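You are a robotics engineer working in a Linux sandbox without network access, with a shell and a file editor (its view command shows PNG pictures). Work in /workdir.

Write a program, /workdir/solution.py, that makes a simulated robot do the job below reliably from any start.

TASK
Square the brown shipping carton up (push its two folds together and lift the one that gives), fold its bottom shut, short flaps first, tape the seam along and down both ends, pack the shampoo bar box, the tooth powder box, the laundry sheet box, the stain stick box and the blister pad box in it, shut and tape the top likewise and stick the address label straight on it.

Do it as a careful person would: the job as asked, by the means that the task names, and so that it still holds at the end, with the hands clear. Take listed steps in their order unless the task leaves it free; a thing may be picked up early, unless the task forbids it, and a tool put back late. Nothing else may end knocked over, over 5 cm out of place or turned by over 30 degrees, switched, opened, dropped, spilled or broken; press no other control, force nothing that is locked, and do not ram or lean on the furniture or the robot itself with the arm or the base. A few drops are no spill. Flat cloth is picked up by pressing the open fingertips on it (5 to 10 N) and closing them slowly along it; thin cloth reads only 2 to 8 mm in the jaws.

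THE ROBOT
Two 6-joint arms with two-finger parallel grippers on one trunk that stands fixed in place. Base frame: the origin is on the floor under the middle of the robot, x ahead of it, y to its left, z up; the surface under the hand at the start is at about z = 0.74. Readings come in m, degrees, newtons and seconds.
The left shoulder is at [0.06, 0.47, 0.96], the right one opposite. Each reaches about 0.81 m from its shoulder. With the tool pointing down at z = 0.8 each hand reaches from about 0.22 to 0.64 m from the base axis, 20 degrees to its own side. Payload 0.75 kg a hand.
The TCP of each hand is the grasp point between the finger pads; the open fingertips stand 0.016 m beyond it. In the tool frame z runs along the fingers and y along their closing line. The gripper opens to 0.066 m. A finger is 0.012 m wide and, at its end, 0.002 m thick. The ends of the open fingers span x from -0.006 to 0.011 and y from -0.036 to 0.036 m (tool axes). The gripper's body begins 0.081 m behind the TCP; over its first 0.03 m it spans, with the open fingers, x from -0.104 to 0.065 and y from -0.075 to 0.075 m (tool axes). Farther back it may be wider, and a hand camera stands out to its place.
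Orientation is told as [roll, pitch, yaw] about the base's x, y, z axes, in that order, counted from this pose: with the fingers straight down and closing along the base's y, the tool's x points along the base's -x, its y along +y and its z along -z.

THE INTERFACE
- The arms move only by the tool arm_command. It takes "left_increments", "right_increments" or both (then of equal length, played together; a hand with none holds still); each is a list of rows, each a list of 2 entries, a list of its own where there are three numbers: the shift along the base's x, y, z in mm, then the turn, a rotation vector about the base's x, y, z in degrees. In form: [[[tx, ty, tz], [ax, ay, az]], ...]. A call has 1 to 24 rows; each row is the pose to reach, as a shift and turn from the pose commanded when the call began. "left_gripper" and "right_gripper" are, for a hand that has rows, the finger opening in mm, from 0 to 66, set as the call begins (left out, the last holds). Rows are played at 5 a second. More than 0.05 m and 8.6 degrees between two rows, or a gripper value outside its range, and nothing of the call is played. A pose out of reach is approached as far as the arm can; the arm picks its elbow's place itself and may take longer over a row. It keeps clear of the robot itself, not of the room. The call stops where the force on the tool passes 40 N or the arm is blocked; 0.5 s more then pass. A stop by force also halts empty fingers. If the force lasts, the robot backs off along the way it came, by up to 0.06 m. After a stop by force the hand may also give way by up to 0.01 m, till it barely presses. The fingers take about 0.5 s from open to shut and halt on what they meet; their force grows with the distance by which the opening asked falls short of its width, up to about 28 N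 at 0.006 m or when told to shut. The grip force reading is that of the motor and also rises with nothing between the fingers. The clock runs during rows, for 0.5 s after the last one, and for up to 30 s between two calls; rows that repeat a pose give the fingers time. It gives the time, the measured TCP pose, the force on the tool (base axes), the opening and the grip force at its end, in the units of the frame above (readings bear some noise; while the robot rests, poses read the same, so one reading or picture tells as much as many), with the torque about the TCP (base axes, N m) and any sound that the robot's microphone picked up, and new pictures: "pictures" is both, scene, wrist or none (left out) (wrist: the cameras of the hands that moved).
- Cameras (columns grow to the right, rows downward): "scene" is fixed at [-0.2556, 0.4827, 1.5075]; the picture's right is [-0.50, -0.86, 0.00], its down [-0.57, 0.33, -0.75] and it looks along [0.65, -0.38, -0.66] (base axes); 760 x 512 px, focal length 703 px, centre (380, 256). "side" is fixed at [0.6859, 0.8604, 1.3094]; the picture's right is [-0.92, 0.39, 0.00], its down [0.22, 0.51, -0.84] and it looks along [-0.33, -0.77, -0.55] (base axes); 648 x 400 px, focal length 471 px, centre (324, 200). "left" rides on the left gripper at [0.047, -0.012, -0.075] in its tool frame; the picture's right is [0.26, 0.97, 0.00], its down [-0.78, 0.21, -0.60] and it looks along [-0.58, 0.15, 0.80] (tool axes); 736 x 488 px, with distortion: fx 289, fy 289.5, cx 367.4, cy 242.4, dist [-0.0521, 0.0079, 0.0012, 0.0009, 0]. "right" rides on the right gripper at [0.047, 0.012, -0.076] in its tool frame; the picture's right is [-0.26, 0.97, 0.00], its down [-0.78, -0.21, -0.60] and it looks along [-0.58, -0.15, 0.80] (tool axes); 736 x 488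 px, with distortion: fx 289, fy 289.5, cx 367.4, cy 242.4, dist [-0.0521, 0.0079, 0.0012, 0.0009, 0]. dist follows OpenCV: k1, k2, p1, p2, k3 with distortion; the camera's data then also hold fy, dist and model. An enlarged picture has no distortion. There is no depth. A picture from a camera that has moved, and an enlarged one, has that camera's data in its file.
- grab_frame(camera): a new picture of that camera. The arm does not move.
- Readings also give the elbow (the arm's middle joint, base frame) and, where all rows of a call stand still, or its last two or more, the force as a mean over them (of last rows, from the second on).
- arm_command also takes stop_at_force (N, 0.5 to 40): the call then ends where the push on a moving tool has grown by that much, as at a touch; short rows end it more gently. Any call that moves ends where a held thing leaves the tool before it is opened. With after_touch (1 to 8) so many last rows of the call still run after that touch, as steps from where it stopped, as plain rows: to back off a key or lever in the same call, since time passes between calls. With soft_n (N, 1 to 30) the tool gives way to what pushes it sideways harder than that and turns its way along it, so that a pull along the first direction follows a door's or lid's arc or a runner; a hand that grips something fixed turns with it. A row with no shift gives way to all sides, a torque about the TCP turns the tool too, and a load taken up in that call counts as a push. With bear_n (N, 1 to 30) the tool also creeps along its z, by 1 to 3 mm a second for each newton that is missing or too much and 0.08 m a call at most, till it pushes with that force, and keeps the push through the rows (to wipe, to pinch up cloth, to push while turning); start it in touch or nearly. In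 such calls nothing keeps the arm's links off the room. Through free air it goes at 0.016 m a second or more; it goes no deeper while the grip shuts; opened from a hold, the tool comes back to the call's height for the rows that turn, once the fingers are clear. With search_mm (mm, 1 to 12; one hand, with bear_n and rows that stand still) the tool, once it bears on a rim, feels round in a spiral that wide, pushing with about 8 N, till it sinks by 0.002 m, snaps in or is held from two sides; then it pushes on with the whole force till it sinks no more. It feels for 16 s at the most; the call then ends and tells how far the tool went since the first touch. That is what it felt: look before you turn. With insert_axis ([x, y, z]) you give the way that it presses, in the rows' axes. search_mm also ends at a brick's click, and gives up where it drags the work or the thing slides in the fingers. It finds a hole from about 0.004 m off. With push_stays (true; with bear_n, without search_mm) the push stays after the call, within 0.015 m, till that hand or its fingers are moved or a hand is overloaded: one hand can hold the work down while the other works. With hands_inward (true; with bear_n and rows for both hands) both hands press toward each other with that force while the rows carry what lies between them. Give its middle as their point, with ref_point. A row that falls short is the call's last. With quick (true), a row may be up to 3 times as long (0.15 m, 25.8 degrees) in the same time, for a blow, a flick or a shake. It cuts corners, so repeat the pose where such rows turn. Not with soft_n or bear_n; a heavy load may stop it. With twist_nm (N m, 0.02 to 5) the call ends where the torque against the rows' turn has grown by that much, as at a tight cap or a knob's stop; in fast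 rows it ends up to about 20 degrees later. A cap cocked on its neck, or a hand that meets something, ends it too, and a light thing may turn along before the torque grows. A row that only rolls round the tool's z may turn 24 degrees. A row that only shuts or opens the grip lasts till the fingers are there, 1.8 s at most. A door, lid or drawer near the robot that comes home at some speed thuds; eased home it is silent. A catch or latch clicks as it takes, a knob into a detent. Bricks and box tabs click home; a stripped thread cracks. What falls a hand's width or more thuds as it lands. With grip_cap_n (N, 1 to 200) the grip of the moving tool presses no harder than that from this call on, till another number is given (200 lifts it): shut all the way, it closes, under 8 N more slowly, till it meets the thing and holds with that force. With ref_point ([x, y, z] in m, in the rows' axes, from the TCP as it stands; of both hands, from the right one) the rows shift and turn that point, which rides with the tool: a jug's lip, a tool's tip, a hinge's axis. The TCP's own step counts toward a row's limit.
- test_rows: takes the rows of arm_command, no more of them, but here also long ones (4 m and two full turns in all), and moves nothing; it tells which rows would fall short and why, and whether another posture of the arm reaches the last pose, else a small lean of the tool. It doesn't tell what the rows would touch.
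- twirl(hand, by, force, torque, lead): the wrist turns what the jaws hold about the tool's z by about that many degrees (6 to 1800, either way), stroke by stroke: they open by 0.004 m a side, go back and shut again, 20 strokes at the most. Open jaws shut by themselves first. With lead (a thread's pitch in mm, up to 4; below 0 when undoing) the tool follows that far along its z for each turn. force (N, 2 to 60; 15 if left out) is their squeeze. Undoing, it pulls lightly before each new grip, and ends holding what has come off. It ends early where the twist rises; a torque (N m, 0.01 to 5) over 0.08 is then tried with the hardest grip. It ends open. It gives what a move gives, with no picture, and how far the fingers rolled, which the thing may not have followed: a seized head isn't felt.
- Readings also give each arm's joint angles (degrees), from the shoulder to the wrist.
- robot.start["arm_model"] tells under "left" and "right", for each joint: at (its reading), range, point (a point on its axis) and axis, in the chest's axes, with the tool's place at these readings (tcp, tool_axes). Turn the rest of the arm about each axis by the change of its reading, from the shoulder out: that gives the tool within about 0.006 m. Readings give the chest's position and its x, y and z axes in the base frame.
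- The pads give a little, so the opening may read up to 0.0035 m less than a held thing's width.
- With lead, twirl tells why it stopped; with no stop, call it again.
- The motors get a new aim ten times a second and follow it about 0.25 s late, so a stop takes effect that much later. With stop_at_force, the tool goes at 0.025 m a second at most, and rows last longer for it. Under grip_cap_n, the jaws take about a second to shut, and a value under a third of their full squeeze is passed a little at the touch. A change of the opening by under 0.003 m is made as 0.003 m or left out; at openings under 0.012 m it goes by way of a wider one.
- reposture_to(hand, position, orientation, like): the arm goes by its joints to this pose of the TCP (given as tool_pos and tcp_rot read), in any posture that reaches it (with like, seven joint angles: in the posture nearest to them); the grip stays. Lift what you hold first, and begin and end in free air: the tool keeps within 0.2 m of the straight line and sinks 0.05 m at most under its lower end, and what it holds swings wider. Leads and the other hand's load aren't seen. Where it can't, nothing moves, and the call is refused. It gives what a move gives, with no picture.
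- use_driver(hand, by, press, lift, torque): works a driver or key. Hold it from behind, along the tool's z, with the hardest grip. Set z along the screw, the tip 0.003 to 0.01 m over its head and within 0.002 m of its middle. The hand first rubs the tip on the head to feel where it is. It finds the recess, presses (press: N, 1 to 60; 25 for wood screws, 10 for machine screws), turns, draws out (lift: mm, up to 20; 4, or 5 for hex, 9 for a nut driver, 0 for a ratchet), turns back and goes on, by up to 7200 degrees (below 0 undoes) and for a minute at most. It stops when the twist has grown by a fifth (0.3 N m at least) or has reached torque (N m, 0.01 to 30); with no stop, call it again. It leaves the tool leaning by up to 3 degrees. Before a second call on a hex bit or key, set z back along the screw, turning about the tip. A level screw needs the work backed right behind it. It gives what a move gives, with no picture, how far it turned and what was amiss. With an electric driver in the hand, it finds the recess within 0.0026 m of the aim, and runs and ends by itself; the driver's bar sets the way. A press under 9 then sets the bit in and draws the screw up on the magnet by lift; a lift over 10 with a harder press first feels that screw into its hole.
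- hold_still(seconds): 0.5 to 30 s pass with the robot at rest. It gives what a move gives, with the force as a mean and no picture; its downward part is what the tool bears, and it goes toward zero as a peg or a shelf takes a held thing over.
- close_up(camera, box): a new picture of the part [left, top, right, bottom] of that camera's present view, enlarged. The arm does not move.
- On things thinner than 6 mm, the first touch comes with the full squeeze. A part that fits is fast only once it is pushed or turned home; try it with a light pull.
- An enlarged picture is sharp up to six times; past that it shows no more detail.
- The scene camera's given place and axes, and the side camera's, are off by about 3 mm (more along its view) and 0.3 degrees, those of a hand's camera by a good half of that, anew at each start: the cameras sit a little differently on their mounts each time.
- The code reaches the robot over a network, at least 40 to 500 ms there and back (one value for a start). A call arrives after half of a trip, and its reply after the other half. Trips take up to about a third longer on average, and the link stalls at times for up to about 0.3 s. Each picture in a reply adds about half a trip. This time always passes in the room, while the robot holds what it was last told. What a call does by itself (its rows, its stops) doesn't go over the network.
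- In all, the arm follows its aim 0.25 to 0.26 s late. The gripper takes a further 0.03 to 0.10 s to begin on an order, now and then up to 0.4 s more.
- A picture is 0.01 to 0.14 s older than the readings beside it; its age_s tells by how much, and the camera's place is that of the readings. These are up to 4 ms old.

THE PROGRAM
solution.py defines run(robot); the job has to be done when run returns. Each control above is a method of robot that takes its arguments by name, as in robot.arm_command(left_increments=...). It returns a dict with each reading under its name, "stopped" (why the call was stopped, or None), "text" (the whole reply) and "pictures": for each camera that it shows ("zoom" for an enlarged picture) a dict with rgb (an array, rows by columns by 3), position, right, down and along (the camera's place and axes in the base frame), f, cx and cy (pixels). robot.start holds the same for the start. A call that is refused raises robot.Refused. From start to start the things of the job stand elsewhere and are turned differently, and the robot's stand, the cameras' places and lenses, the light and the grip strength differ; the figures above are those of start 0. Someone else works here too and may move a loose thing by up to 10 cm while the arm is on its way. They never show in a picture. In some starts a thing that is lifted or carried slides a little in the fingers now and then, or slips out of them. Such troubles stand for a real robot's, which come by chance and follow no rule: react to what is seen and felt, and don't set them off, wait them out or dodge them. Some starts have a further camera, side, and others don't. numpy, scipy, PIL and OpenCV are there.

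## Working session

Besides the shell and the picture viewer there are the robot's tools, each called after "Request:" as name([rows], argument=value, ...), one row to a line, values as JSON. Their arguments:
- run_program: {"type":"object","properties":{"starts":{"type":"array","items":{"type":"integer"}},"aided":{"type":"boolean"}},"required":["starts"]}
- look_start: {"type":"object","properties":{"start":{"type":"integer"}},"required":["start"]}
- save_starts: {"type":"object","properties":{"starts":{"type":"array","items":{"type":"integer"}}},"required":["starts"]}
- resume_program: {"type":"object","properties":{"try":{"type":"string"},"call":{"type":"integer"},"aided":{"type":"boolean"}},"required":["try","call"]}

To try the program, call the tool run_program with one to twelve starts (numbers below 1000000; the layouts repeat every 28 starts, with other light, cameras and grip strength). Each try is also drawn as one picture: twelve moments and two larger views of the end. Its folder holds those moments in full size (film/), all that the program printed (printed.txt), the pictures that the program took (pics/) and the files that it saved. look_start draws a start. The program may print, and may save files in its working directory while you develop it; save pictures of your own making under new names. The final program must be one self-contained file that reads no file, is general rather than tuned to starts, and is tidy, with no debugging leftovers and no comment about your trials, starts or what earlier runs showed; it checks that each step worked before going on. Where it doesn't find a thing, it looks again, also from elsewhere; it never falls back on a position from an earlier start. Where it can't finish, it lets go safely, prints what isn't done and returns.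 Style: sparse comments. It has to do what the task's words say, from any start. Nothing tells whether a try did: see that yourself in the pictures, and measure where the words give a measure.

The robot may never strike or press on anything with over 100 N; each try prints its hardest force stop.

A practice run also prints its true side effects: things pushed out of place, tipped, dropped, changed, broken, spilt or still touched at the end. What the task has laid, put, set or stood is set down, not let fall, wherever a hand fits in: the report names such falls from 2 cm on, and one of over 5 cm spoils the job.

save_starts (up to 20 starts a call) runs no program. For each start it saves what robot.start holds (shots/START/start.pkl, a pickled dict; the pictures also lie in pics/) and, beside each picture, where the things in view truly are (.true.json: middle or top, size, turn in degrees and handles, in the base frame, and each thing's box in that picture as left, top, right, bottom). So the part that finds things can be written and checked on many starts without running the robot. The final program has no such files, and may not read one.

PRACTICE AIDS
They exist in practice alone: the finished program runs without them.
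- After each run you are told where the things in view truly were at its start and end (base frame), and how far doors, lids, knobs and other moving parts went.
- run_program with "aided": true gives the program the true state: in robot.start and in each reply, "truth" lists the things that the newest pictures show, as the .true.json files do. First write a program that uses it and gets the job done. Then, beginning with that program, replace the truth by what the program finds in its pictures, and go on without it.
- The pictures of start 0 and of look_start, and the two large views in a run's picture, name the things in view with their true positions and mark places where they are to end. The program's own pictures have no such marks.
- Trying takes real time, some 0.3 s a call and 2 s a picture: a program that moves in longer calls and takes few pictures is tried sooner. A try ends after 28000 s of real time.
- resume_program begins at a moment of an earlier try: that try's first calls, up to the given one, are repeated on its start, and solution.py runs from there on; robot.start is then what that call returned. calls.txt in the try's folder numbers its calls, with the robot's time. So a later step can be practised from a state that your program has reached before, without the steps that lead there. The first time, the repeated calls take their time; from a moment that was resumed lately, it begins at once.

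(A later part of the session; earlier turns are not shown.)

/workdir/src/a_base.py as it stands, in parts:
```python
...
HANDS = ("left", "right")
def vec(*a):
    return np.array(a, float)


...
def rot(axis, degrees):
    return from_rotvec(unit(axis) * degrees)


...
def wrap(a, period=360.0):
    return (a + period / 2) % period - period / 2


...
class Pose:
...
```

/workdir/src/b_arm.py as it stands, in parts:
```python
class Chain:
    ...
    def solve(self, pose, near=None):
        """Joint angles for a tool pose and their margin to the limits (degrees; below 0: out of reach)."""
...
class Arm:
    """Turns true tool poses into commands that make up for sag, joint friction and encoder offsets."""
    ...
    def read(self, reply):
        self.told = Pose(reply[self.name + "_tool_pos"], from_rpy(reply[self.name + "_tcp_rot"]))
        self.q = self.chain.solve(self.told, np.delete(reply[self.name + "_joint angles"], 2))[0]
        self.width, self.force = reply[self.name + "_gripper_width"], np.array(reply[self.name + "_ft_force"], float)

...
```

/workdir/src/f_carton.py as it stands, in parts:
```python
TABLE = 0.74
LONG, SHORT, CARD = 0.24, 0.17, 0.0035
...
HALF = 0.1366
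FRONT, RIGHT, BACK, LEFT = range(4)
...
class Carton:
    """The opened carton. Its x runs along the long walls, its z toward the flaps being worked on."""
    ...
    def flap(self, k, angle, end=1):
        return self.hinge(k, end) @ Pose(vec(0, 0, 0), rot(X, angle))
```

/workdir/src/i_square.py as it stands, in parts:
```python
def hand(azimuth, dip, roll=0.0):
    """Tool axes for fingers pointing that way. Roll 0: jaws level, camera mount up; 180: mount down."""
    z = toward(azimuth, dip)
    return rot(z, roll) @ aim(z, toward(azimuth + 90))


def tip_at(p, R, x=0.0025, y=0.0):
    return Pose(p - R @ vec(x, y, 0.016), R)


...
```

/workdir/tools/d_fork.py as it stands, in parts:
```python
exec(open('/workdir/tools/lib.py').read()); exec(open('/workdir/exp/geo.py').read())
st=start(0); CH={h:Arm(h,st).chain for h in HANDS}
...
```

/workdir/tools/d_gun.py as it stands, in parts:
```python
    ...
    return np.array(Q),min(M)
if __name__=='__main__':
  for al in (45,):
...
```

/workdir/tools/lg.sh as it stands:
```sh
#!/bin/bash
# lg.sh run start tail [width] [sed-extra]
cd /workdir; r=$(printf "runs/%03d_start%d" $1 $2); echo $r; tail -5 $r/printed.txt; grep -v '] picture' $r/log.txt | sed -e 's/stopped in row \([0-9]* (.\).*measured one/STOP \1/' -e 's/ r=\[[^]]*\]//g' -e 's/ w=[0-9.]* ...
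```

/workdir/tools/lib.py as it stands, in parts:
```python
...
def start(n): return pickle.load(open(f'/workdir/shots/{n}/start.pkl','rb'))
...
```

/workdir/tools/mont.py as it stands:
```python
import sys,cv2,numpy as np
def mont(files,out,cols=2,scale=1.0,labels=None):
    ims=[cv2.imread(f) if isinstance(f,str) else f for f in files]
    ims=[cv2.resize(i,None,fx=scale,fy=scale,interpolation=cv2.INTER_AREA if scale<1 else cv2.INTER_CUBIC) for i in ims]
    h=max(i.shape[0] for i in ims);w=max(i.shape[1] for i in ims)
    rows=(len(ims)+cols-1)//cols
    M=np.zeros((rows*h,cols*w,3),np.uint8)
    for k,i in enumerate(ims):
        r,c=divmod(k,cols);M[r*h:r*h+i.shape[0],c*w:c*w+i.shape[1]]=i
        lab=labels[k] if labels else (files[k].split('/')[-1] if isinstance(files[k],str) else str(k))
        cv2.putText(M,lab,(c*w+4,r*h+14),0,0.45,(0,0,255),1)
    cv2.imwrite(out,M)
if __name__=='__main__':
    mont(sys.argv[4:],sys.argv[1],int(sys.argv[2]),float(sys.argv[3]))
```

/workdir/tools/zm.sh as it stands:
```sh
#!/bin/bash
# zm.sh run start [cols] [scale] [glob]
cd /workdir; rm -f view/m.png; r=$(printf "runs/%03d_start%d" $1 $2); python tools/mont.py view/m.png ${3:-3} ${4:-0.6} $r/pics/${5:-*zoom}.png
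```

```bash
cd /workdir; tools/lg.sh 27 9 30 260; tools/zm.sh 27 9 2
```

```text
runs/027_start9
carton [404.8, -27.7, 875.8] yaw -104.2 z [-0. -0. 1.] th 87.7 parts 10 res 1.5 bbf=-1.5 fbf=-1.4 ftf=-1.3 lbf=66.6 lw=87.7 rbf=66.0 C=[321, -3, 876]/-104/90
[68] t=112.3 | l [421 57 1031] d=[-0.8 -0.1 1.3] F=[-9 6 -3] | r [379 -118 1030] d=[-1.6 0.2 0.6] F=[6 6 1] # bbf=-1.5 fbf=-1.4 ftf=-1.3 lbf=66.6 lw=87.7 rbf=66.0 C=[321 -3 876]/-104/90
[69] short 130 t=115.4 | l [418 47 910] d=[-3.9 -9.1 10.5] F=[4 -4 11] | r [382 -109 909] d=[1.2 7.7 9.8] F=[3 4 13] # bbf=-1.5 fbf=-1.4 ftf=-1.3 lbf=120.7 lw=87.9 rbf=120.4 C=[322 -4 876]/-105/90
[70] short 150 t=116.6 | l [413 46 911] d=[-13.3 -23.8 24.2] F=[3 -11 19] | r [375 -111 912] d=[-1.1 19.5 25.3] F=[10 18 9] # bbf=-1.5 fbf=-1.4 ftf=-1.3 lbf=119.6 lw=87.4 rbf=118.7 C=[317 -3 876]/-105/90
[71] short 55 t=119.2 | l [423 58 971] d=[0.7 0.6 1.5] F=[2 -1 -5] | r [380 -117 970] d=[-0.7 0.2 -0.0] F=[7 5 -2] # bbf=-1.5 fbf=-1.4 ftf=-1.3 lbf=69.3 lw=87.7 rbf=68.6 C=[320 -4 876]/-105/90
[72] short 145 t=121.6 | l [415 46 911] d=[-9.9 -20.1 21.6] F=[3 -9 18] | r [379 -112 912] d=[0.9 14.8 22.4] F=[10 16 9] # bbf=-1.5 fbf=-1.4 ftf=-1.3 lbf=119.8 lw=87.4 rbf=118.8 C=[320 -3 876]/-105/90
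[74] short 55 t=149.8 | l [422 57 973] d=[-0.4 0.3 2.8] F=[2 -2 -4] | r [380 -118 968] d=[-0.4 -0.1 -1.3] F=[5 5 -2] # bbf=-1.5 fbf=-1.4 ftf=-1.3 lbf=71.0 lw=87.7 rbf=69.9 C=[320 -4 876]/-105/90
[75] t=151.2 | l [402 63 972] d=[-0.3 0.3 2.0] F=[10 -7 0] | r [379 -119 1061] d=[-1.3 -0.9 1.3] F=[2 1 -5] # bbf=-1.5 fbf=-1.4 ftf=-1.3 lbf=71.0 lw=87.7 rbf=69.9 C=[320 -4 876]/-105/90
[76] t=152.7 | r [453 -130 1048] d=[-2.5 0.3 0.4] F=[0 0 4] # bbf=-1.5 fbf=-1.4 ftf=-1.3 lbf=71.0 lw=87.7 rbf=69.9 C=[320 -4 876]/-105/90
[77] down t=155.2 | l [409 53 948] d=[9.7 2.8 20.5] F=[4 5 20] | r [456 -128 935] d=[0.8 1.8 5.3] F=[1 -1 6] # bbf=-1.5 fbf=1.9 ftf=-1.3 lbf=79.5 lw=88.1 rbf=91.4 C=[322 -6 876]/-105/90
[78] narrow t=157.0 | r [465 -130 933] d=[-0.1 2.1 3.1] F=[-6 -2 3] # bbf=-0.9 fbf=0.6 ftf=-1.3 lbf=100.4 lw=89.2 rbf=93.1 C=[315 -9 876]/-105/90
[79] twist 20 t=159.4 | r [461 -131 935] d=[-1.7 1.1 2.9] F=[6 2 -3] # bbf=5.4 ftf=-1.3 lbf=101.3 lw=89.5 rbf=92.0 C=[316 -10 876]/-105/90
[80] twist 40 t=161.8 | r [457 -131 942] d=[0.1 -0.1 5.0] F=[5 1 1] # bbf=21.6 fbf=-0.6 ftf=-1.3 lbf=108.1 lw=92.1 rbf=96.7 C=[317 -13 878]/-107/89
[81] twist 60 t=164.1 | r [455 -129 949] d=[3.2 0.3 13.9] F=[0 -3 18] # bbf=42.2 fbf=-0.5 ftf=-1.3 lbf=115.4 lw=92.2 rbf=96.8 C=[332 -5 884]/-110/89
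[84] t=167.7 | l [287 13 1010] d=[0.4 -0.3 0.5] F=[0 0 3] # bbf=41.6 btf=3.3 fbf=-0.5 ftf=-1.3 lbf=88.7 lw=92.2 rbf=96.8 rtf=-2.9 C=[333 -5 884]/-110/89
[85] front 40 t=170.1 | l [346 -11 999] d=[-12.5 -5.9 2.2] F=[-9 10 2] # bbf=42.0 btf=6.4 fbf=11.1 ftf=-1.3 lbf=88.7 lw=92.2 rbf=96.0 rtf=-1.2 C=[353 0 890]/-116/90
[86] front 90 t=172.4 | l [366 -25 950] d=[-21.9 -12.9 8.1] F=[-8 5 10] # bbf=42.8 btf=16.0 fbf=13.5 ftf=-6.1 lbf=88.7 lw=92.2 rbf=95.3 rtf=-1.2 C=[390 -9 886]/-124/91
[87] front 115 t=174.4 | l [377 -18 929] d=[-5.0 -7.3 19.3] F=[-4 6 18] # bbf=42.3 btf=16.8 fbf=7.2 ftf=-6.3 lbf=88.7 lw=92.2 rbf=89.2 rtf=-1.2 C=[402 -10 876]/-128/91
[89] t=176.1 | l [376 -15 935] d=[-11.9 -2.8 -6.0] F=[-6 5 -1] # bbf=42.9 btf=16.8 fbf=7.3 ftf=-1.3 lbf=88.5 lw=91.7 rbf=89.2 rtf=-1.2 C=[400 -6 880]/-128/92
[90] t=177.1 | r [478 -154 953] d=[25.3 -24.6 17.6] F=[2 -11 17] # bbf=38.9 btf=13.6 fbf=6.2 ftf=-1.3 lbf=88.6 lw=91.7 rbf=89.5 rtf=-1.2 C=[404 -4 877]/-129/91
[91] out t=179.2 | r [402 -201 964] d=[9.2 -9.3 4.3] F=[7 3 -1] # bbf=44.9 btf=13.6 fbf=0.5 lbf=84.7 lw=87.7 rbf=88.8 rtf=-1.2 C=[379 -41 876]/-141/87
carton [431.4, -110.0, 880.6] yaw -140.8 z [-0.03 0.04 1. ] th 87.7 parts 10 res 1.6 bbf=44.9 btf=13.6 fbf=0.5 lbf=84.7 lw=87.7 rbf=88.8 rtf=-1.2 C=[379, -41, 876]/-141/87
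```

View /workdir/view/m.png

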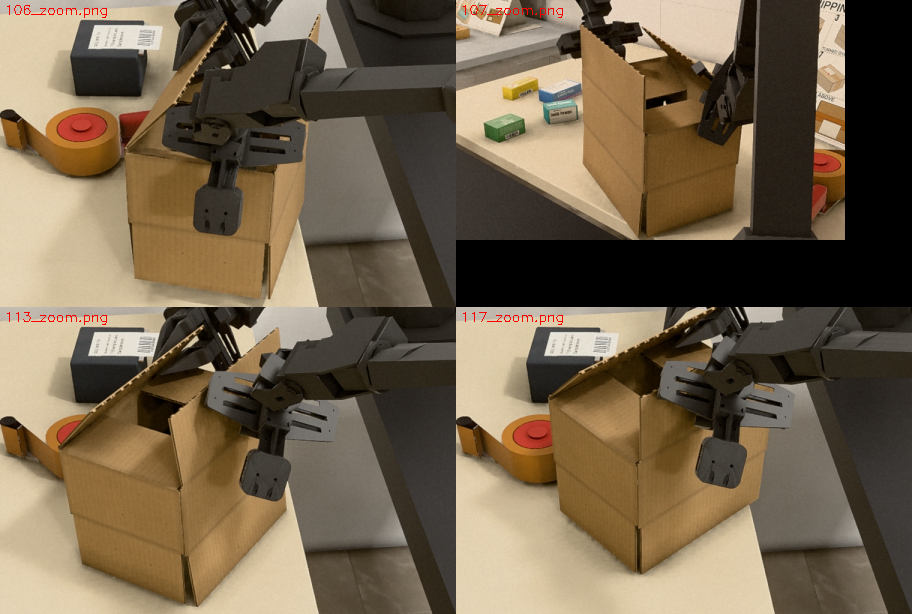

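```bash
cd /workdir; cat > tools/d_twist.py <<'EOF'
exec(open('/workdir/tools/lib.py').read()); exec(open('/workdir/exp/geo.py').read())
st=start(0); CH={h:Arm(h,st).chain for h in HANDS}
def fork(c,k,end,phi,z,y=CARD/2,x=0.068,dip=33,roll=180):
    return c.flap(k,phi)@tip_at(vec(end*x,y,z),hand(90+90*end,dip,roll),-0.0025 if roll else 0.0075)
def run(h,poses):
    best=None
    for b in(0,1):
        q,m=CH[h].solve(poses[0])
        if b: q=q.copy(); q[3]=wrap(q[3]+180); q[5]=wrap(q[5]+180); q[4]*=-1
        Q=[];M=[]
        for P in poses: q,m=CH[h].solve(P,q); Q.append(q); M.append(m)
        Q=np.array(Q); r=(min(min(M),np.abs(Q[:,4]).min()),b,np.round(Q[[0,-1]][:,3:]).astype(int).tolist())
        if best is None or r[0]>best[0]: best=r
    return '%4d%s %s'%(best[0],'*' if best[1] else ' ',best[2])
if __name__=='__main__':
  for H in(HALF,0.0545):
    for yaw in(-104,-90,-75,-60,-45):
        c=Carton(Pose([0.39,-0.03,TABLE+H],rot(Z,yaw)))
        for end,ks in((-1,(BACK,FRONT)),(1,(FRONT,BACK))):
            print(H,yaw,end,end=' ')
            for h,k in zip(HANDS,ks):
                for roll in(180,0):
                    print('|',h[0],roll,run(h,[fork(c,k,end,0,z,roll=roll) for z in(0.11,0.05)]+[fork(c,k,end,p,np.interp(p,[25,70],[-0.008,0.03]),roll=roll) for p in np.linspace(0,70,8)]).replace(', ',' '),end=' ')
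            print()
EOF
python tools/d_twist.py
```

```text
0.1366 -104 -1 | l 180   20  [[55 79 103] [126 46 -37]] | l 0   18* [[-125 -79 104] [-54 -46 -37]] | r 180   21  [[57 26 110] [92 74 114]] | r 0   21  [[56 26 -68] [92 74 -65]] 
0.1366 -104 1 | l 180   23  [[62 61 87] [74 97 132]] | l 0   23  [[61 61 -92] [74 97 -47]] | r 180   -4  [[60 47 97] [180 46 -73]] | r 0   24* [[-120 -47 99] [1 -46 -74]] 
0.1366 -90 -1 | l 180   19  [[56 60 101] [156 41 -57]] | l 0   28* [[-124 -60 102] [-23 -41 -58]] | r 180   38  [[64 47 91] [79 86 120]] | r 0   37  [[63 47 -87] [79 86 -59]] 
0.1366 -90 1 | l 180   33  [[62 41 98] [83 82 125]] | l 0   33  [[61 41 -81] [83 82 -54]] | r 180   27  [[59 63 94] [147 47 -54]] | r 0   34* [[-122 -63 95] [-32 -47 -54]] 
0.1366 -75 -1 | l 180  -17  [[57 41 106] [193 42 -81]] | l 0   17* [[-124 -41 107] [14 -42 -82]] | r 180   25  [[61 67 81] [69 101 126]] | r 0   24  [[61 67 -98] [70 101 -53]] 
0.1366 -75 1 | l 180   15  [[47 20 125] [98 68 118]] | l 0   15  [[45 21 -53] [97 68 -62]] | r 180   27  [[57 81 94] [119 53 -36]] | r 0   23* [[-123 -81 95] [-60 -52 -37]] 
0.1366 -60 -1 | l 180  -51  [[46 22 125] [227 50 -100]] | l 0   10* [[-135 -23 127] [48 -50 -101]] | r 180    8  [[57 85 75] [66 117 134]] | r 0    8  [[57 85 -104] [66 118 -45]] 
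0.1366 -60 1 | l 180  -65  [[-27 15 -149] [-240 55 107]] | l 0    7* [[155 -16 -151] [-61 -55 108]] | r 180  -19  [[59 102 104] [99 62 -22]] | r 0  -20* [[-121 -102 104] [-80 -62 -23]] 
0.1366 -45 -1 | l 180    5  [[-20 14 -157] [-107 61 -113]] | l 0    5  [[-19 15 21] [-106 61 66]] | r 180  -17  [[54 102 72] [76 137 154]] | r 0  -20  [[54 102 -107] [77 136 -25]] 
0.1366 -45 1 | l 180  -34  [[-55 32 -112] [-209 45 91]] | l 0   13* [[127 -33 -113] [-30 -45 91]] | r 180  -76  [[60 111 97] [86 74 -11]] | r 0  -77  [[61 111 -83] [87 74 -191]] 
0.0545 -104 -1 | l 180   15  [[58 71 90] [133 53 -48]] | l 0   15* [[-122 -71 91] [-46 -53 -48]] | r 180   21  [[96 22 68] [96 75 102]] | r 0   21* [[-86 -22 71] [-84 -75 103]] 
0.0545 -104 1 | l 180   14  [[70 55 71] [73 94 124]] | l 0   13  [[70 55 -107] [73 94 -55]] | r 180   -4  [[74 41 78] [180 61 -73]] | r 0   32* [[-107 -41 80] [1 -61 -73]] 
0.0545 -90 -1 | l 180   15  [[64 53 87] [160 52 -63]] | l 0   27* [[-116 -53 88] [-19 -52 -64]] | r 180   26  [[80 42 69] [80 84 110]] | r 0   26  [[79 42 -110] [80 84 -69]] 
0.0545 -90 1 | l 180   23  [[80 36 74] [84 81 116]] | l 0   22  [[79 36 -104] [84 81 -63]] | r 180   22  [[66 57 80] [152 58 -62]] | r 0   31* [[-115 -57 81] [-27 -58 -63]] 
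0.0545 -75 -1 | l 180  -15  [[73 35 86] [190 55 -77]] | l 0   26* [[-108 -35 87] [11 -54 -78]] | r 180   18  [[68 61 66] [68 98 118]] | r 0   17  [[68 61 -113] [68 98 -61]] 
0.0545 -75 1 | l 180   14  [[96 15 74] [102 69 106]] | l 0   14  [[93 15 -102] [102 69 -73]] | r 180   20  [[59 74 83] [126 59 -48]] | r 0   20* [[-121 -74 83] [-53 -59 -48]] 
0.0545 -60 -1 | l 180  -45  [[87 16 83] [221 59 -89]] | l 0   16* [[-97 -16 86] [41 -59 -90]] | r 180    5  [[59 78 63] [62 114 126]] | r 0    5  [[59 78 -116] [63 114 -53]] 
0.0545 -60 1 | l 180  -58  [[-102 7 -73] [-233 62 95]] | l 0    6* [[86 -7 -81] [-54 -61 96]] | r 180    1  [[57 96 94] [104 64 -33]] | r 0    0* [[-122 -97 96] [-75 -64 -34]] 
0.0545 -45 -1 | l 180    5  [[-118 5 -59] [-113 65 -101]] | l 0    4* [[72 -5 -69] [68 -65 -102]] | r 180  -20  [[52 94 61] [69 134 144]] | r 0  -23  [[52 94 -118] [69 134 -36]] 
0.0545 -45 1 | l 180  -29  [[-78 27 -85] [-204 57 83]] | l 0   23* [[104 -27 -87] [-25 -56 84]] | r 180  -57  [[58 108 90] [89 74 -19]] | r 0  -57  [[58 108 -89] [89 74 -200]] 
```

```bash
cd /workdir && ls && ls src exp tools runs && wc -l src/*.py exp/*.py && cat build.sh
```

```text
__pycache__
build.sh
exp
old
pics
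runs
shots
solution.py
src
start0
tools
view
exp:
dev.py
e1.py
e10.py
e11.py
e12.py
e13.py
e14.py
e2.py
e3.py
e4.py
e5.py
e6.py
e7.py
e8.py
e8a.py
e9.py
geo.py
state.py

runs:
003_start7
004_start8
005_start0
006_start0
007_start3
008_start12
008_start23
009_start11
009_start12
010_start11
010_start12
011_start11
012_start11
012_start22
012_start23
012_start9
013_start11
013_start12
013_start23
013_start9
014_start12
014_start15
014_start23
014_start9
015_start2
015_start22
015_start26
015_start5
016_start0
017_start12
017_start21
017_start5
017_start9
018_start12
018_start22
018_start5
018_start9
019_start22
020_start2
020_start22
020_start23
020_start26
020_start5
020_start9
021_start12
021_start2
021_start22
021_start23
021_start26
021_start5
021_start9
022_start12
022_start22
022_start9
023_start9
024_start9
025_start9
026_start9
027_start9

src:
a_base.py
b_arm.py
c_cam.py
d_robot.py
e_fit.py
f_carton.py
g_calib.py
h_job.py
i_square.py

tools:
an1.py
an2.py
an3.py
an4.py
an5.py
an6.py
an7.py
ckpt.py
d_cal.py
d_fork.py
d_gun.py
d_gun2.py
d_stand.py
d_twist.py
last.sh
layouts.py
layouts2.py
lg.sh
lib.py
mock.py
mont.py
pics.py
servo2.py
st.sh
stiff.py
t_cal.py
t_ik.py
tri.py
zm.sh
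   89 src/a_base.py
  127 src/b_arm.py
   39 src/c_cam.py
  110 src/d_robot.py
   42 src/e_fit.py
   29 src/f_carton.py
   50 src/g_calib.py
   15 src/h_job.py
   85 src/i_square.py
  125 exp/dev.py
   17 exp/e1.py
   75 exp/e10.py
   50 exp/e11.py
   27 exp/e12.py
   47 exp/e13.py
   27 exp/e14.py
   22 exp/e2.py
   48 exp/e3.py
   40 exp/e4.py
   60 exp/e5.py
   58 exp/e6.py
   57 exp/e7.py
   59 exp/e8.py
   10 exp/e8a.py
   36 exp/e9.py
   31 exp/geo.py
    1 exp/state.py
 1376 total
#!/bin/bash
# usage: build.sh exp/file.py  (dev build)
cd /workdir; for f in src/*.py exp/dev.py "$@"; do cat $f; echo; echo; done > solution.py; python3 -m py_compile solution.py
```

```bash
cd /workdir && cat src/a_base.py src/b_arm.py src/c_cam.py
```

```text
import numpy as np
import cv2
from scipy.optimize import least_squares, minimize
from scipy.spatial.transform import Rotation

X, Y, Z = np.eye(3)
TOOL0 = np.diag([-1.0, 1.0, -1.0])
HANDS = ("left", "right")


def vec(*a):
    return np.array(a, float)


def unit(v):
    v = np.asarray(v, float)
    return v / (np.linalg.norm(v) + 1e-12)


def norm(v):
    return float(np.linalg.norm(v))


def rot(axis, degrees):
    return from_rotvec(unit(axis) * degrees)


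def rotvec(R):
    return Rotation.from_matrix(R).as_rotvec(degrees=True)


def from_rotvec(v):
    return cv2.Rodrigues(np.radians(np.array(v, float)))[0]


def wrap(a, period=360.0):
    return (a + period / 2) % period - period / 2


def heading(v):
    return float(np.degrees(np.arctan2(v[1], v[0])))


def toward(azimuth, dip=0.0):
    a, d = np.radians([azimuth, dip])
    return vec(np.cos(a) * np.cos(d), np.sin(a) * np.cos(d), -np.sin(d))


class Pose:
    def __init__(self, p, R=None):
        self.p = np.array(p, float)
        self.R = np.eye(3) if R is None else np.array(R, float)

    def __matmul__(self, o):
        if isinstance(o, Pose):
            return Pose(self.p + self.R @ o.p, self.R @ o.R)
        return np.asarray(o, float) @ self.R.T + self.p

    def inv(self):
        return Pose(-self.R.T @ self.p, self.R.T)

    def moved(self, d):
        return Pose(self.p + d, self.R)

    def turned(self, axis, degrees, about=None):
        R = rot(axis, degrees)
        c = self.p if about is None else np.asarray(about, float)
        return Pose(c + R @ (self.p - c), R @ self.R)

    def blend(self, o, s):
        return Pose(self.p + s * (o.p - self.p), from_rotvec(s * rotvec(o.R @ self.R.T)) @ self.R)

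    def gap(self, o):
        return norm(o.p - self.p), norm(rotvec(o.R @ self.R.T))


def aim(fingers, closing):
    """Tool axes with z along `fingers` and y as near to `closing` as can be."""
    z = unit(fingers)
    y = unit(np.asarray(closing, float) - z * np.dot(closing, z))
    return np.column_stack([np.cross(y, z), y, z])


def from_rpy(rpy):
    return Rotation.from_euler("xyz", rpy, degrees=True).as_matrix() @ TOOL0


def to_rpy(R):
    return Rotation.from_matrix(R @ TOOL0).as_euler("xyz", degrees=True)
class Chain:
    """One arm's kinematics, taken from the robot's own description."""

    def __init__(self, model, chest):
        keep = [0, 1, 3, 4, 5, 6]
        self.at = np.array(model["at"])[keep]
        self.range = np.array(model["range"])[keep]
        self.point = np.array(model["point"])[keep] + chest
        self.axis = np.array([unit(a) for a in np.array(model["axis"])[keep]])
        self.tool = Pose(np.array(model["tcp"]) + chest, Rotation.from_matrix(np.array(model["tool_axes"]).T).as_matrix())
        self.shoulder, elbow, wrist = self.point[1], self.point[2], self.point[4]
        self.upper, self.fore, self.hand = norm(elbow - self.shoulder), norm(wrist - elbow), norm(self.tool.p - wrist)
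        self.side = self.axis[0][2]
        self.crank = np.degrees(np.arccos((elbow - self.shoulder)[2] / self.upper))
        self.crank *= np.sign(np.dot(elbow - self.shoulder, toward(self.side * self.at[0])))
        self.crank -= self.at[1]

    def solve(self, pose, near=None):
        """Joint angles for a tool pose and their margin to the limits (degrees; below 0: out of reach)."""
        w = pose.p - self.hand * pose.R[:, 2] - self.shoulder
        azimuth, d = heading(w), norm(w)
        c = (d * d - self.upper ** 2 - self.fore ** 2) / (2 * self.upper * self.fore)
        bend = np.degrees(np.arccos(np.clip(c, -1, 1)))
        lean = np.degrees(np.arctan2(np.hypot(w[0], w[1]), w[2]))
        lean -= np.degrees(np.arctan2(self.fore * np.sin(np.radians(bend)), self.upper + self.fore * np.cos(np.radians(bend))))
        local = (rot(Z, azimuth) @ rot(Y, lean + bend)).T @ pose.R
        b = np.degrees(np.arccos(np.clip(local[2, 2], -1, 1)))
        a = heading(local[:, 2])
        best = None
        for roll, pitch in ((a, b), (wrap(a + 180), -b)):
            spin = heading(((rot(Z, roll) @ rot(Y, pitch)).T @ local)[:, 0])
            q = vec(self.side * azimuth, lean - self.crank, bend + self.crank, self.side * roll, pitch, self.side * spin)
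            if near is not None:
                q[[3, 5]] = near[[3, 5]] + wrap(q[[3, 5]] - near[[3, 5]])
            cost = -pitch if near is None else np.abs(q - near)[3:].sum()
            if best is None or cost < best[0]:
                best = cost, q
        q = best[1]
        margin = min((q - self.range[:, 0]).min(), (self.range[:, 1] - q).min(), (self.upper + self.fore - d) * 1000)
        return q, margin

    def links(self, q):
        """A point and the axis of each joint, and the tool pose."""
        p, R, points, axes = vec(0, 0, 0), np.eye(3), [], []
        for k in range(6):
            points.append(p + R @ self.point[k])
            axes.append(R @ self.axis[k])
            R = R @ rot(self.axis[k], q[k] - self.at[k])
            p = points[k] - R @ self.point[k]
        return np.array(points), np.array(axes), Pose(p, R) @ self.tool

    def forward(self, q):
        return self.links(q)[2]

    def jacobian(self, q):
        points, axes, tool = self.links(q)
        return np.vstack([np.cross(axes, tool.p - points).T, axes.T])

    def torques(self, q, loads=()):
        """Joint torques of the arm's own weight and of loads (force, place in the tool frame)."""
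        points, axes, tool = self.links(q)
        forces = [(1, -7.8 * Z, (points[1] + points[2]) / 2), (2, -8.8 * Z, (points[2] + points[4]) / 2), (5, -7.8 * Z, tool @ vec(0, 0, -0.1))]
        forces += [(5, f, tool @ p) for f, p in loads]
        return sum((np.cross(p - points, f) * axes).sum(1) * (np.arange(6) <= last) for last, f, p in forces)


class Arm:
    """Turns true tool poses into commands that make up for sag, joint friction and encoder offsets."""

    FRICTION = vec(0.15, 0.22, 0.33, 0.22, 0.18, 0.14)
    LOADED_FRICTION = vec(0, 0.08, 0.02, 0, 0, 0)
    SAG = vec(0.85, 0.15, 0.14, 0.62, 0.35, 1.0)
    FLEX = vec(0, 0.03, 0.1, 0.5, 0.1, 0)

    def __init__(self, name, start):
        self.name = name
        self.chain = Chain(start["arm_model"][name], np.array(start["chest position"], float))
        self.offset, self.drift, self.bias, self.way = np.zeros((4, 6))
        self.lens = Pose(vec(0, 0, 0))
        self.load, self.push, self.point = [], vec(0, 0, 0), vec(0, 0, 0.016)
        self.read(start)
        self.let_be()
        self.sent = self.chain.forward(self.q - self.SAG * self.strain(self.q))

    def read(self, reply):
        self.told = Pose(reply[self.name + "_tool_pos"], from_rpy(reply[self.name + "_tcp_rot"]))
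        self.q = self.chain.solve(self.told, np.delete(reply[self.name + "_joint angles"], 2))[0]
        self.width, self.force = reply[self.name + "_gripper_width"], np.array(reply[self.name + "_ft_force"], float)

    def strain(self, q):
        return self.chain.torques(q, self.load + [(-self.push, self.point)])

    def true_joints(self, q):
        return q + self.offset + self.FLEX * self.strain(q)

    @property
    def pose(self):
        return self.chain.forward(self.true_joints(self.q))

    def let_be(self):
        """Take the place where the tool stands as its goal."""
        self.goal, self.aim = self.pose, self.q.copy()

    def command(self, pose):
        q = self.chain.solve(pose, self.aim + self.offset)[0] - self.offset
        weight = self.strain(q)
        q -= self.FLEX * weight
        step = q - self.aim
        self.way = np.clip(self.way + step / 0.04, -1, 1)
        self.bias *= np.exp(-np.abs(step).max() / 40)
        self.goal, self.aim = pose, q
        band = self.FRICTION + self.LOADED_FRICTION * np.abs(weight)
        return self.chain.forward(q - self.SAG * weight + band * self.way - self.drift - self.bias)

    def learn(self):
        """Put what the free arm is off by down to the model."""
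        off = np.clip(self.q - self.aim, -1, 1)
        self.drift, self.bias = np.clip(self.drift + 0.35 * off, -1, 1), np.clip(self.bias + 0.65 * off, -1, 1)
        self.aim = self.q.copy()

    @property
    def tip(self):
        return self.pose @ self.point

    @property
    def lag(self):
        return self.goal.p - self.pose.p
class View:
    """A picture with its camera."""

    def __init__(self, picture):
        self.rgb = np.asarray(picture["rgb"])
        self.pose = Pose(picture["position"], np.column_stack([picture[k] for k in ("right", "down", "along")]))
        self.pose.R = Rotation.from_matrix(self.pose.R).as_matrix()
        self.f = vec(picture["f"], picture.get("fy", picture["f"]))
        self.c = vec(picture["cx"], picture["cy"])
        self.dist = np.array(picture.get("dist", np.zeros(5)), float)
        self.size = vec(self.rgb.shape[1], self.rgb.shape[0])
        self.arm = None

    def project(self, points, pose=None):
        pose = pose or self.pose
        p = (np.asarray(points, float) - pose.p) @ pose.R
        depth = np.maximum(p[..., 2], 1e-3)
        x, y = np.clip(p[..., 0] / depth, -2.2, 2.2), np.clip(p[..., 1] / depth, -2.2, 2.2)
        k1, k2, p1, p2, k3 = self.dist
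        r = x * x + y * y
        g = 1 + r * (k1 + r * (k2 + r * k3))
        u = x * g + 2 * p1 * x * y + p2 * (r + 2 * x * x)
        v = y * g + 2 * p2 * x * y + p1 * (r + 2 * y * y)
        return np.stack([u, v], -1) * self.f + self.c

    def rays(self, pixels):
        K = np.array([[self.f[0], 0, self.c[0]], [0, self.f[1], self.c[1]], [0, 0, 1]])
        n = cv2.undistortPoints(np.array(pixels, float).reshape(-1, 1, 2), K, self.dist)[:, 0]
        return np.column_stack([n, np.ones(len(n))]) @ self.pose.R.T

    def on_level(self, pixels, z):
        d = self.rays(pixels)
        return self.pose.p + d * ((z - self.pose.p[2]) / d[:, 2])[:, None]

    def sample(self, image, pixels, outside=0):
        px = np.asarray(pixels, np.float32)
        flat = px.reshape(-1, px.shape[-2], 2)
        got = cv2.remap(image, flat[..., 0], flat[..., 1], cv2.INTER_LINEAR, borderMode=cv2.BORDER_CONSTANT, borderValue=outside)
        return got.reshape(px.shape[:-1] + image.shape[2:])
```

```bash
cd /workdir && cat src/d_robot.py src/e_fit.py src/f_carton.py
```

```text
class Trouble(Exception):
    """A step did not work."""


class Machine:
    """Both arms and the cameras."""

    def __init__(self, robot):
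        self.robot = robot
        self.left, self.right = (Arm(name, robot.start) for name in HANDS)
        self.arms = {"left": self.left, "right": self.right}
        self.fixed = {name: View(p) for name, p in robot.start["pictures"].items() if name in ("scene", "side")}
        self.stopped = None

    def take(self, reply):
        for arm in self.arms.values():
            arm.read(reply)
        self.stopped = reply.get("stopped") or ("out of reach" if "out of reach" in reply["text"] else None)
        return reply

    def move(self, left=None, right=None, speed=0.15, turn=37.0, grip=None, push=None, rest=0, ease=True, **options):
        """Take the hands along their poses, leg by leg in step (m/s, degrees/s). By hand: grip in mm, push in N at the end."""
        grip = dict(grip or {})
        push = {name: (self.arms[name].push, np.zeros(3) + force) for name, force in (push or {}).items()}
        paths = {name: [] for name in [*grip, *push]}
        paths.update({name: [p] if isinstance(p, Pose) else list(p) for name, p in zip(HANDS, (left, right)) if p is not None})
        legs = max(1, *map(len, paths.values()))
        for name, path in paths.items():
            path.insert(0, self.arms[name].goal)
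            path += [path[-1]] * (legs + 1 - len(path))
        gaps = np.array([[path[k].gap(path[k + 1]) for k in range(legs)] for path in paths.values()])
        marks = np.r_[0, np.cumsum((gaps / (0.2 * vec(speed, turn))).max((0, 2)) + 1e-6)]
        marks *= max([1] + [norm(b - a) / 3 / marks[-1] for a, b in push.values()])
        tail = min(0.25 * marks[-1], 0.3) if ease and marks[-1] > 0.5 else 0
        times = np.linspace(0, marks[-1] - tail, int(np.ceil(marks[-1] - tail - 1e-3)) + 1)[1:].tolist()
        times += [marks[-1]] * (rest + (tail > 0 or not times))
        places = np.interp(times, marks, np.arange(legs + 1))
        arms = [self.arms[name] for name in paths]
        rows = [[arm.sent for arm in arms]]
        for s in places:
            k = min(int(s), legs - 1)
            for name, (old, new) in push.items():
                self.arms[name].push = old + (new - old) * np.interp(s, np.arange(legs + 1), marks) / marks[-1]
            last, row = rows[-1], [arm.command(paths[arm.name][k].blend(paths[arm.name][k + 1], s - k)) for arm in arms]
            parts = int(max((a.gap(b) / vec(0.048, 8.4)).max() for a, b in zip(last, row))) + 1
            rows += [[a.blend(b, (n + 1) / parts) for a, b in zip(last, row)] for n in range(parts)]
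        for first in range(1, len(rows), 24):
            call = dict(options)
            for arm, poses in zip(arms, zip(*rows[first:first + 24])):
                call[arm.name + "_increments"] = [[(1000 * (p.p - arm.sent.p)).tolist(), rotvec(p.R @ arm.sent.R.T).tolist()] for p in poses]
                arm.sent = poses[-1]
                if arm.name in grip:
                    call[arm.name + "_gripper"] = float(grip.pop(arm.name))
            self.take(self.robot.arm_command(**call))
            if self.stopped:
                for arm in arms:
                    arm.push = vec(0, 0, 0)
                    arm.let_be()
                    arm.sent = arm.told
                return False
        return True

    def settle(self, *arms, within=0.0008, tries=2):
        """Bring free hands exactly to their goals."""
        for _ in range(tries):
            off = [arm for arm in arms if norm(arm.lag) > within]
            if not off:
                break
            for arm in off:
                arm.learn()
            self.move(**{arm.name: arm.goal for arm in off})

    def feel(self, *arms, way=-Z, first=0.006, reach=0.02, step=0.003):
        """Step the hands on until each is held up. Gives how far each got, or None where it met nothing."""
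        start = {arm: (arm.goal, arm.tip) for arm in arms}
        got = dict.fromkeys(arms)
        for far in np.arange(first, reach + step / 2, step):
            free = [arm for arm in arms if got[arm] is None]
            if free:
                whole = self.move(**{arm.name: start[arm][0].moved(far * way) for arm in free}, speed=0.025)
                for arm in free:
                    gone = (arm.tip - start[arm][1]) @ way
                    if far - gone > 0.0025 or not whole:
                        got[arm] = gone
        return [got[arm] for arm in arms]

    def swing(self, left=None, right=None, **options):
        """Go through free air by the joints. A goal is a pose or joint angles."""
        paths = {}
        for name, goal in zip(HANDS, (left, right)):
            if goal is not None:
                arm = self.arms[name]
                here = arm.chain.solve(arm.goal, arm.aim + arm.offset)[0]
                there = arm.chain.solve(goal)[0] if isinstance(goal, Pose) else goal
                paths[name] = [arm.chain.forward(here + s * (there - here)) for s in np.linspace(0, 1, 25)[1:]]
        return self.move(**paths, **{"speed": 0.2, **options})

    def reposture(self, arm, pose, joints=None):
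        q = (arm.chain.solve(pose)[0] if joints is None else joints) - arm.offset
        q -= (arm.SAG + arm.FLEX) * arm.strain(q)
        sent = arm.chain.forward(q)
        self.take(self.robot.reposture_to(hand=arm.name, position=sent.p.tolist(), orientation=to_rpy(sent.R).tolist(), like=np.insert(q, 2, 0).tolist()))
        arm.sent = sent
        arm.let_be()

    def hand_view(self, arm):
        view = View(self.robot.grab_frame(camera=arm.name)["pictures"][arm.name])
        view.arm, view.q, view.mount = arm, arm.q.copy(), arm.told.inv() @ view.pose
        view.pose = arm.pose @ view.mount @ arm.lens
        return view
def refine(residuals, x, spread, scale, rounds=3):
    """Robust Gauss-Newton fit of x, held near 0 by its spread."""
    x = np.array(x, float)
    for _ in range(rounds):
        r = residuals(x)
        J = np.column_stack([(residuals(x + 0.01 * d) - r) / 0.01 for d in np.eye(len(x))])
        step = np.zeros(len(x))
        for _ in range(5):
            w = 1 / (1 + ((r + J @ step) / scale) ** 2) / scale ** 2
            H = J.T @ (J * w[:, None]) + np.diag(spread ** -2.0)
            step = -np.linalg.solve(H, J.T @ (w * r) + x / spread ** 2)
        x += step
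    return x, np.sqrt(np.diag(np.linalg.inv(H)))


def tones(view):
    """Per pixel: log of red over blue, of red over green, and of the brightness."""
    if not hasattr(view, "tones"):
        f = np.log(cv2.GaussianBlur(view.rgb.astype(np.float32), (0, 0), 0.6) + 6)
        view.tones = np.dstack([f[..., 0] - f[..., 2], f[..., 0] - f[..., 1], f.mean(2)])
    return view.tones


def find_edges(view, camera, points, along, outward, reach, face):
    """Look across each model edge for where the colour `face` ends. Gives which were found, the pixels and normals."""
    px = view.project(points, camera)
    t = view.project(points + 1e-3 * along, camera) - px
    t /= np.linalg.norm(t, axis=1)[:, None] + 1e-9
    n = np.column_stack([t[:, 1], -t[:, 0]])
    n *= np.sign(((view.project(points + 1e-3 * outward, camera) - px) * n).sum(1))[:, None]
    s = np.arange(-reach - 3, reach + 3.1, 0.5)
    line = px[:, None] + s[None, :, None] * n[:, None]
    profile = np.mean([view.sample(tones(view), line + k * t[:, None]) for k in (-1, 0, 1)], 0)
    f = np.dstack([profile[..., 0], np.exp(profile[..., 2] - face[2])])
    inside = (np.abs(profile[:, :-6] - face) < (0.15, 0.07, 0.5)).all(2)
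    step = np.linalg.norm(f[:, 6:] - f[:, :-6], axis=2) * inside * np.exp(-0.5 * (s[3:-3] / reach) ** 2)
    k, rows = step.argmax(1), np.arange(len(px))
    fine = np.linalg.norm(f[:, 4:-2] - f[:, 2:-4], axis=2)
    w = np.maximum(fine - 0.3 * fine[rows, k][:, None], 0) * (np.abs(np.arange(step.shape[1]) - k[:, None]) <= 3)
    found = px + ((w * s[3:-3]).sum(1) / (w.sum(1) + 1e-9))[:, None] * n
    good = (step[rows, k] > 0.2) & (view.sample(tones(view), (found + 7 * n)[None])[0, :, 2] > face[2] - 0.9)
    return np.nonzero(good)[0], found[good], n[good]
TABLE = 0.74
LONG, SHORT, CARD = 0.24, 0.17, 0.0035
HALF_LONG, HALF_SHORT, FLAP = 0.051, 0.047, 0.086
HALF = 0.1366
FRONT, RIGHT, BACK, LEFT = range(4)


def sincos(degrees):
    return np.sin(np.radians(degrees)), np.cos(np.radians(degrees))


class Carton:
    """The opened carton. Its x runs along the long walls, its z toward the flaps being worked on."""

    def __init__(self, pose, corner=90.0):
        self.pose, self.corner = pose, corner

    def hinge(self, k, end=1):
        """A flap's crease: x along it, y out of the carton, z along the unfolded flap."""
        sin, cos = sincos(self.corner)
        side = 1 if k in (RIGHT, BACK) else -1
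        if k in (FRONT, BACK):
            p, out = side * SHORT / 2 * vec(cos, sin, 0) + end * HALF_LONG * Z, side * Y
        else:
            p, out = side * LONG / 2 * X + end * HALF_SHORT * Z, side * vec(sin, -cos, 0)
        return self.pose @ Pose(p, aim(end * Z, out))

    def flap(self, k, angle, end=1):
        return self.hinge(k, end) @ Pose(vec(0, 0, 0), rot(X, angle))
```

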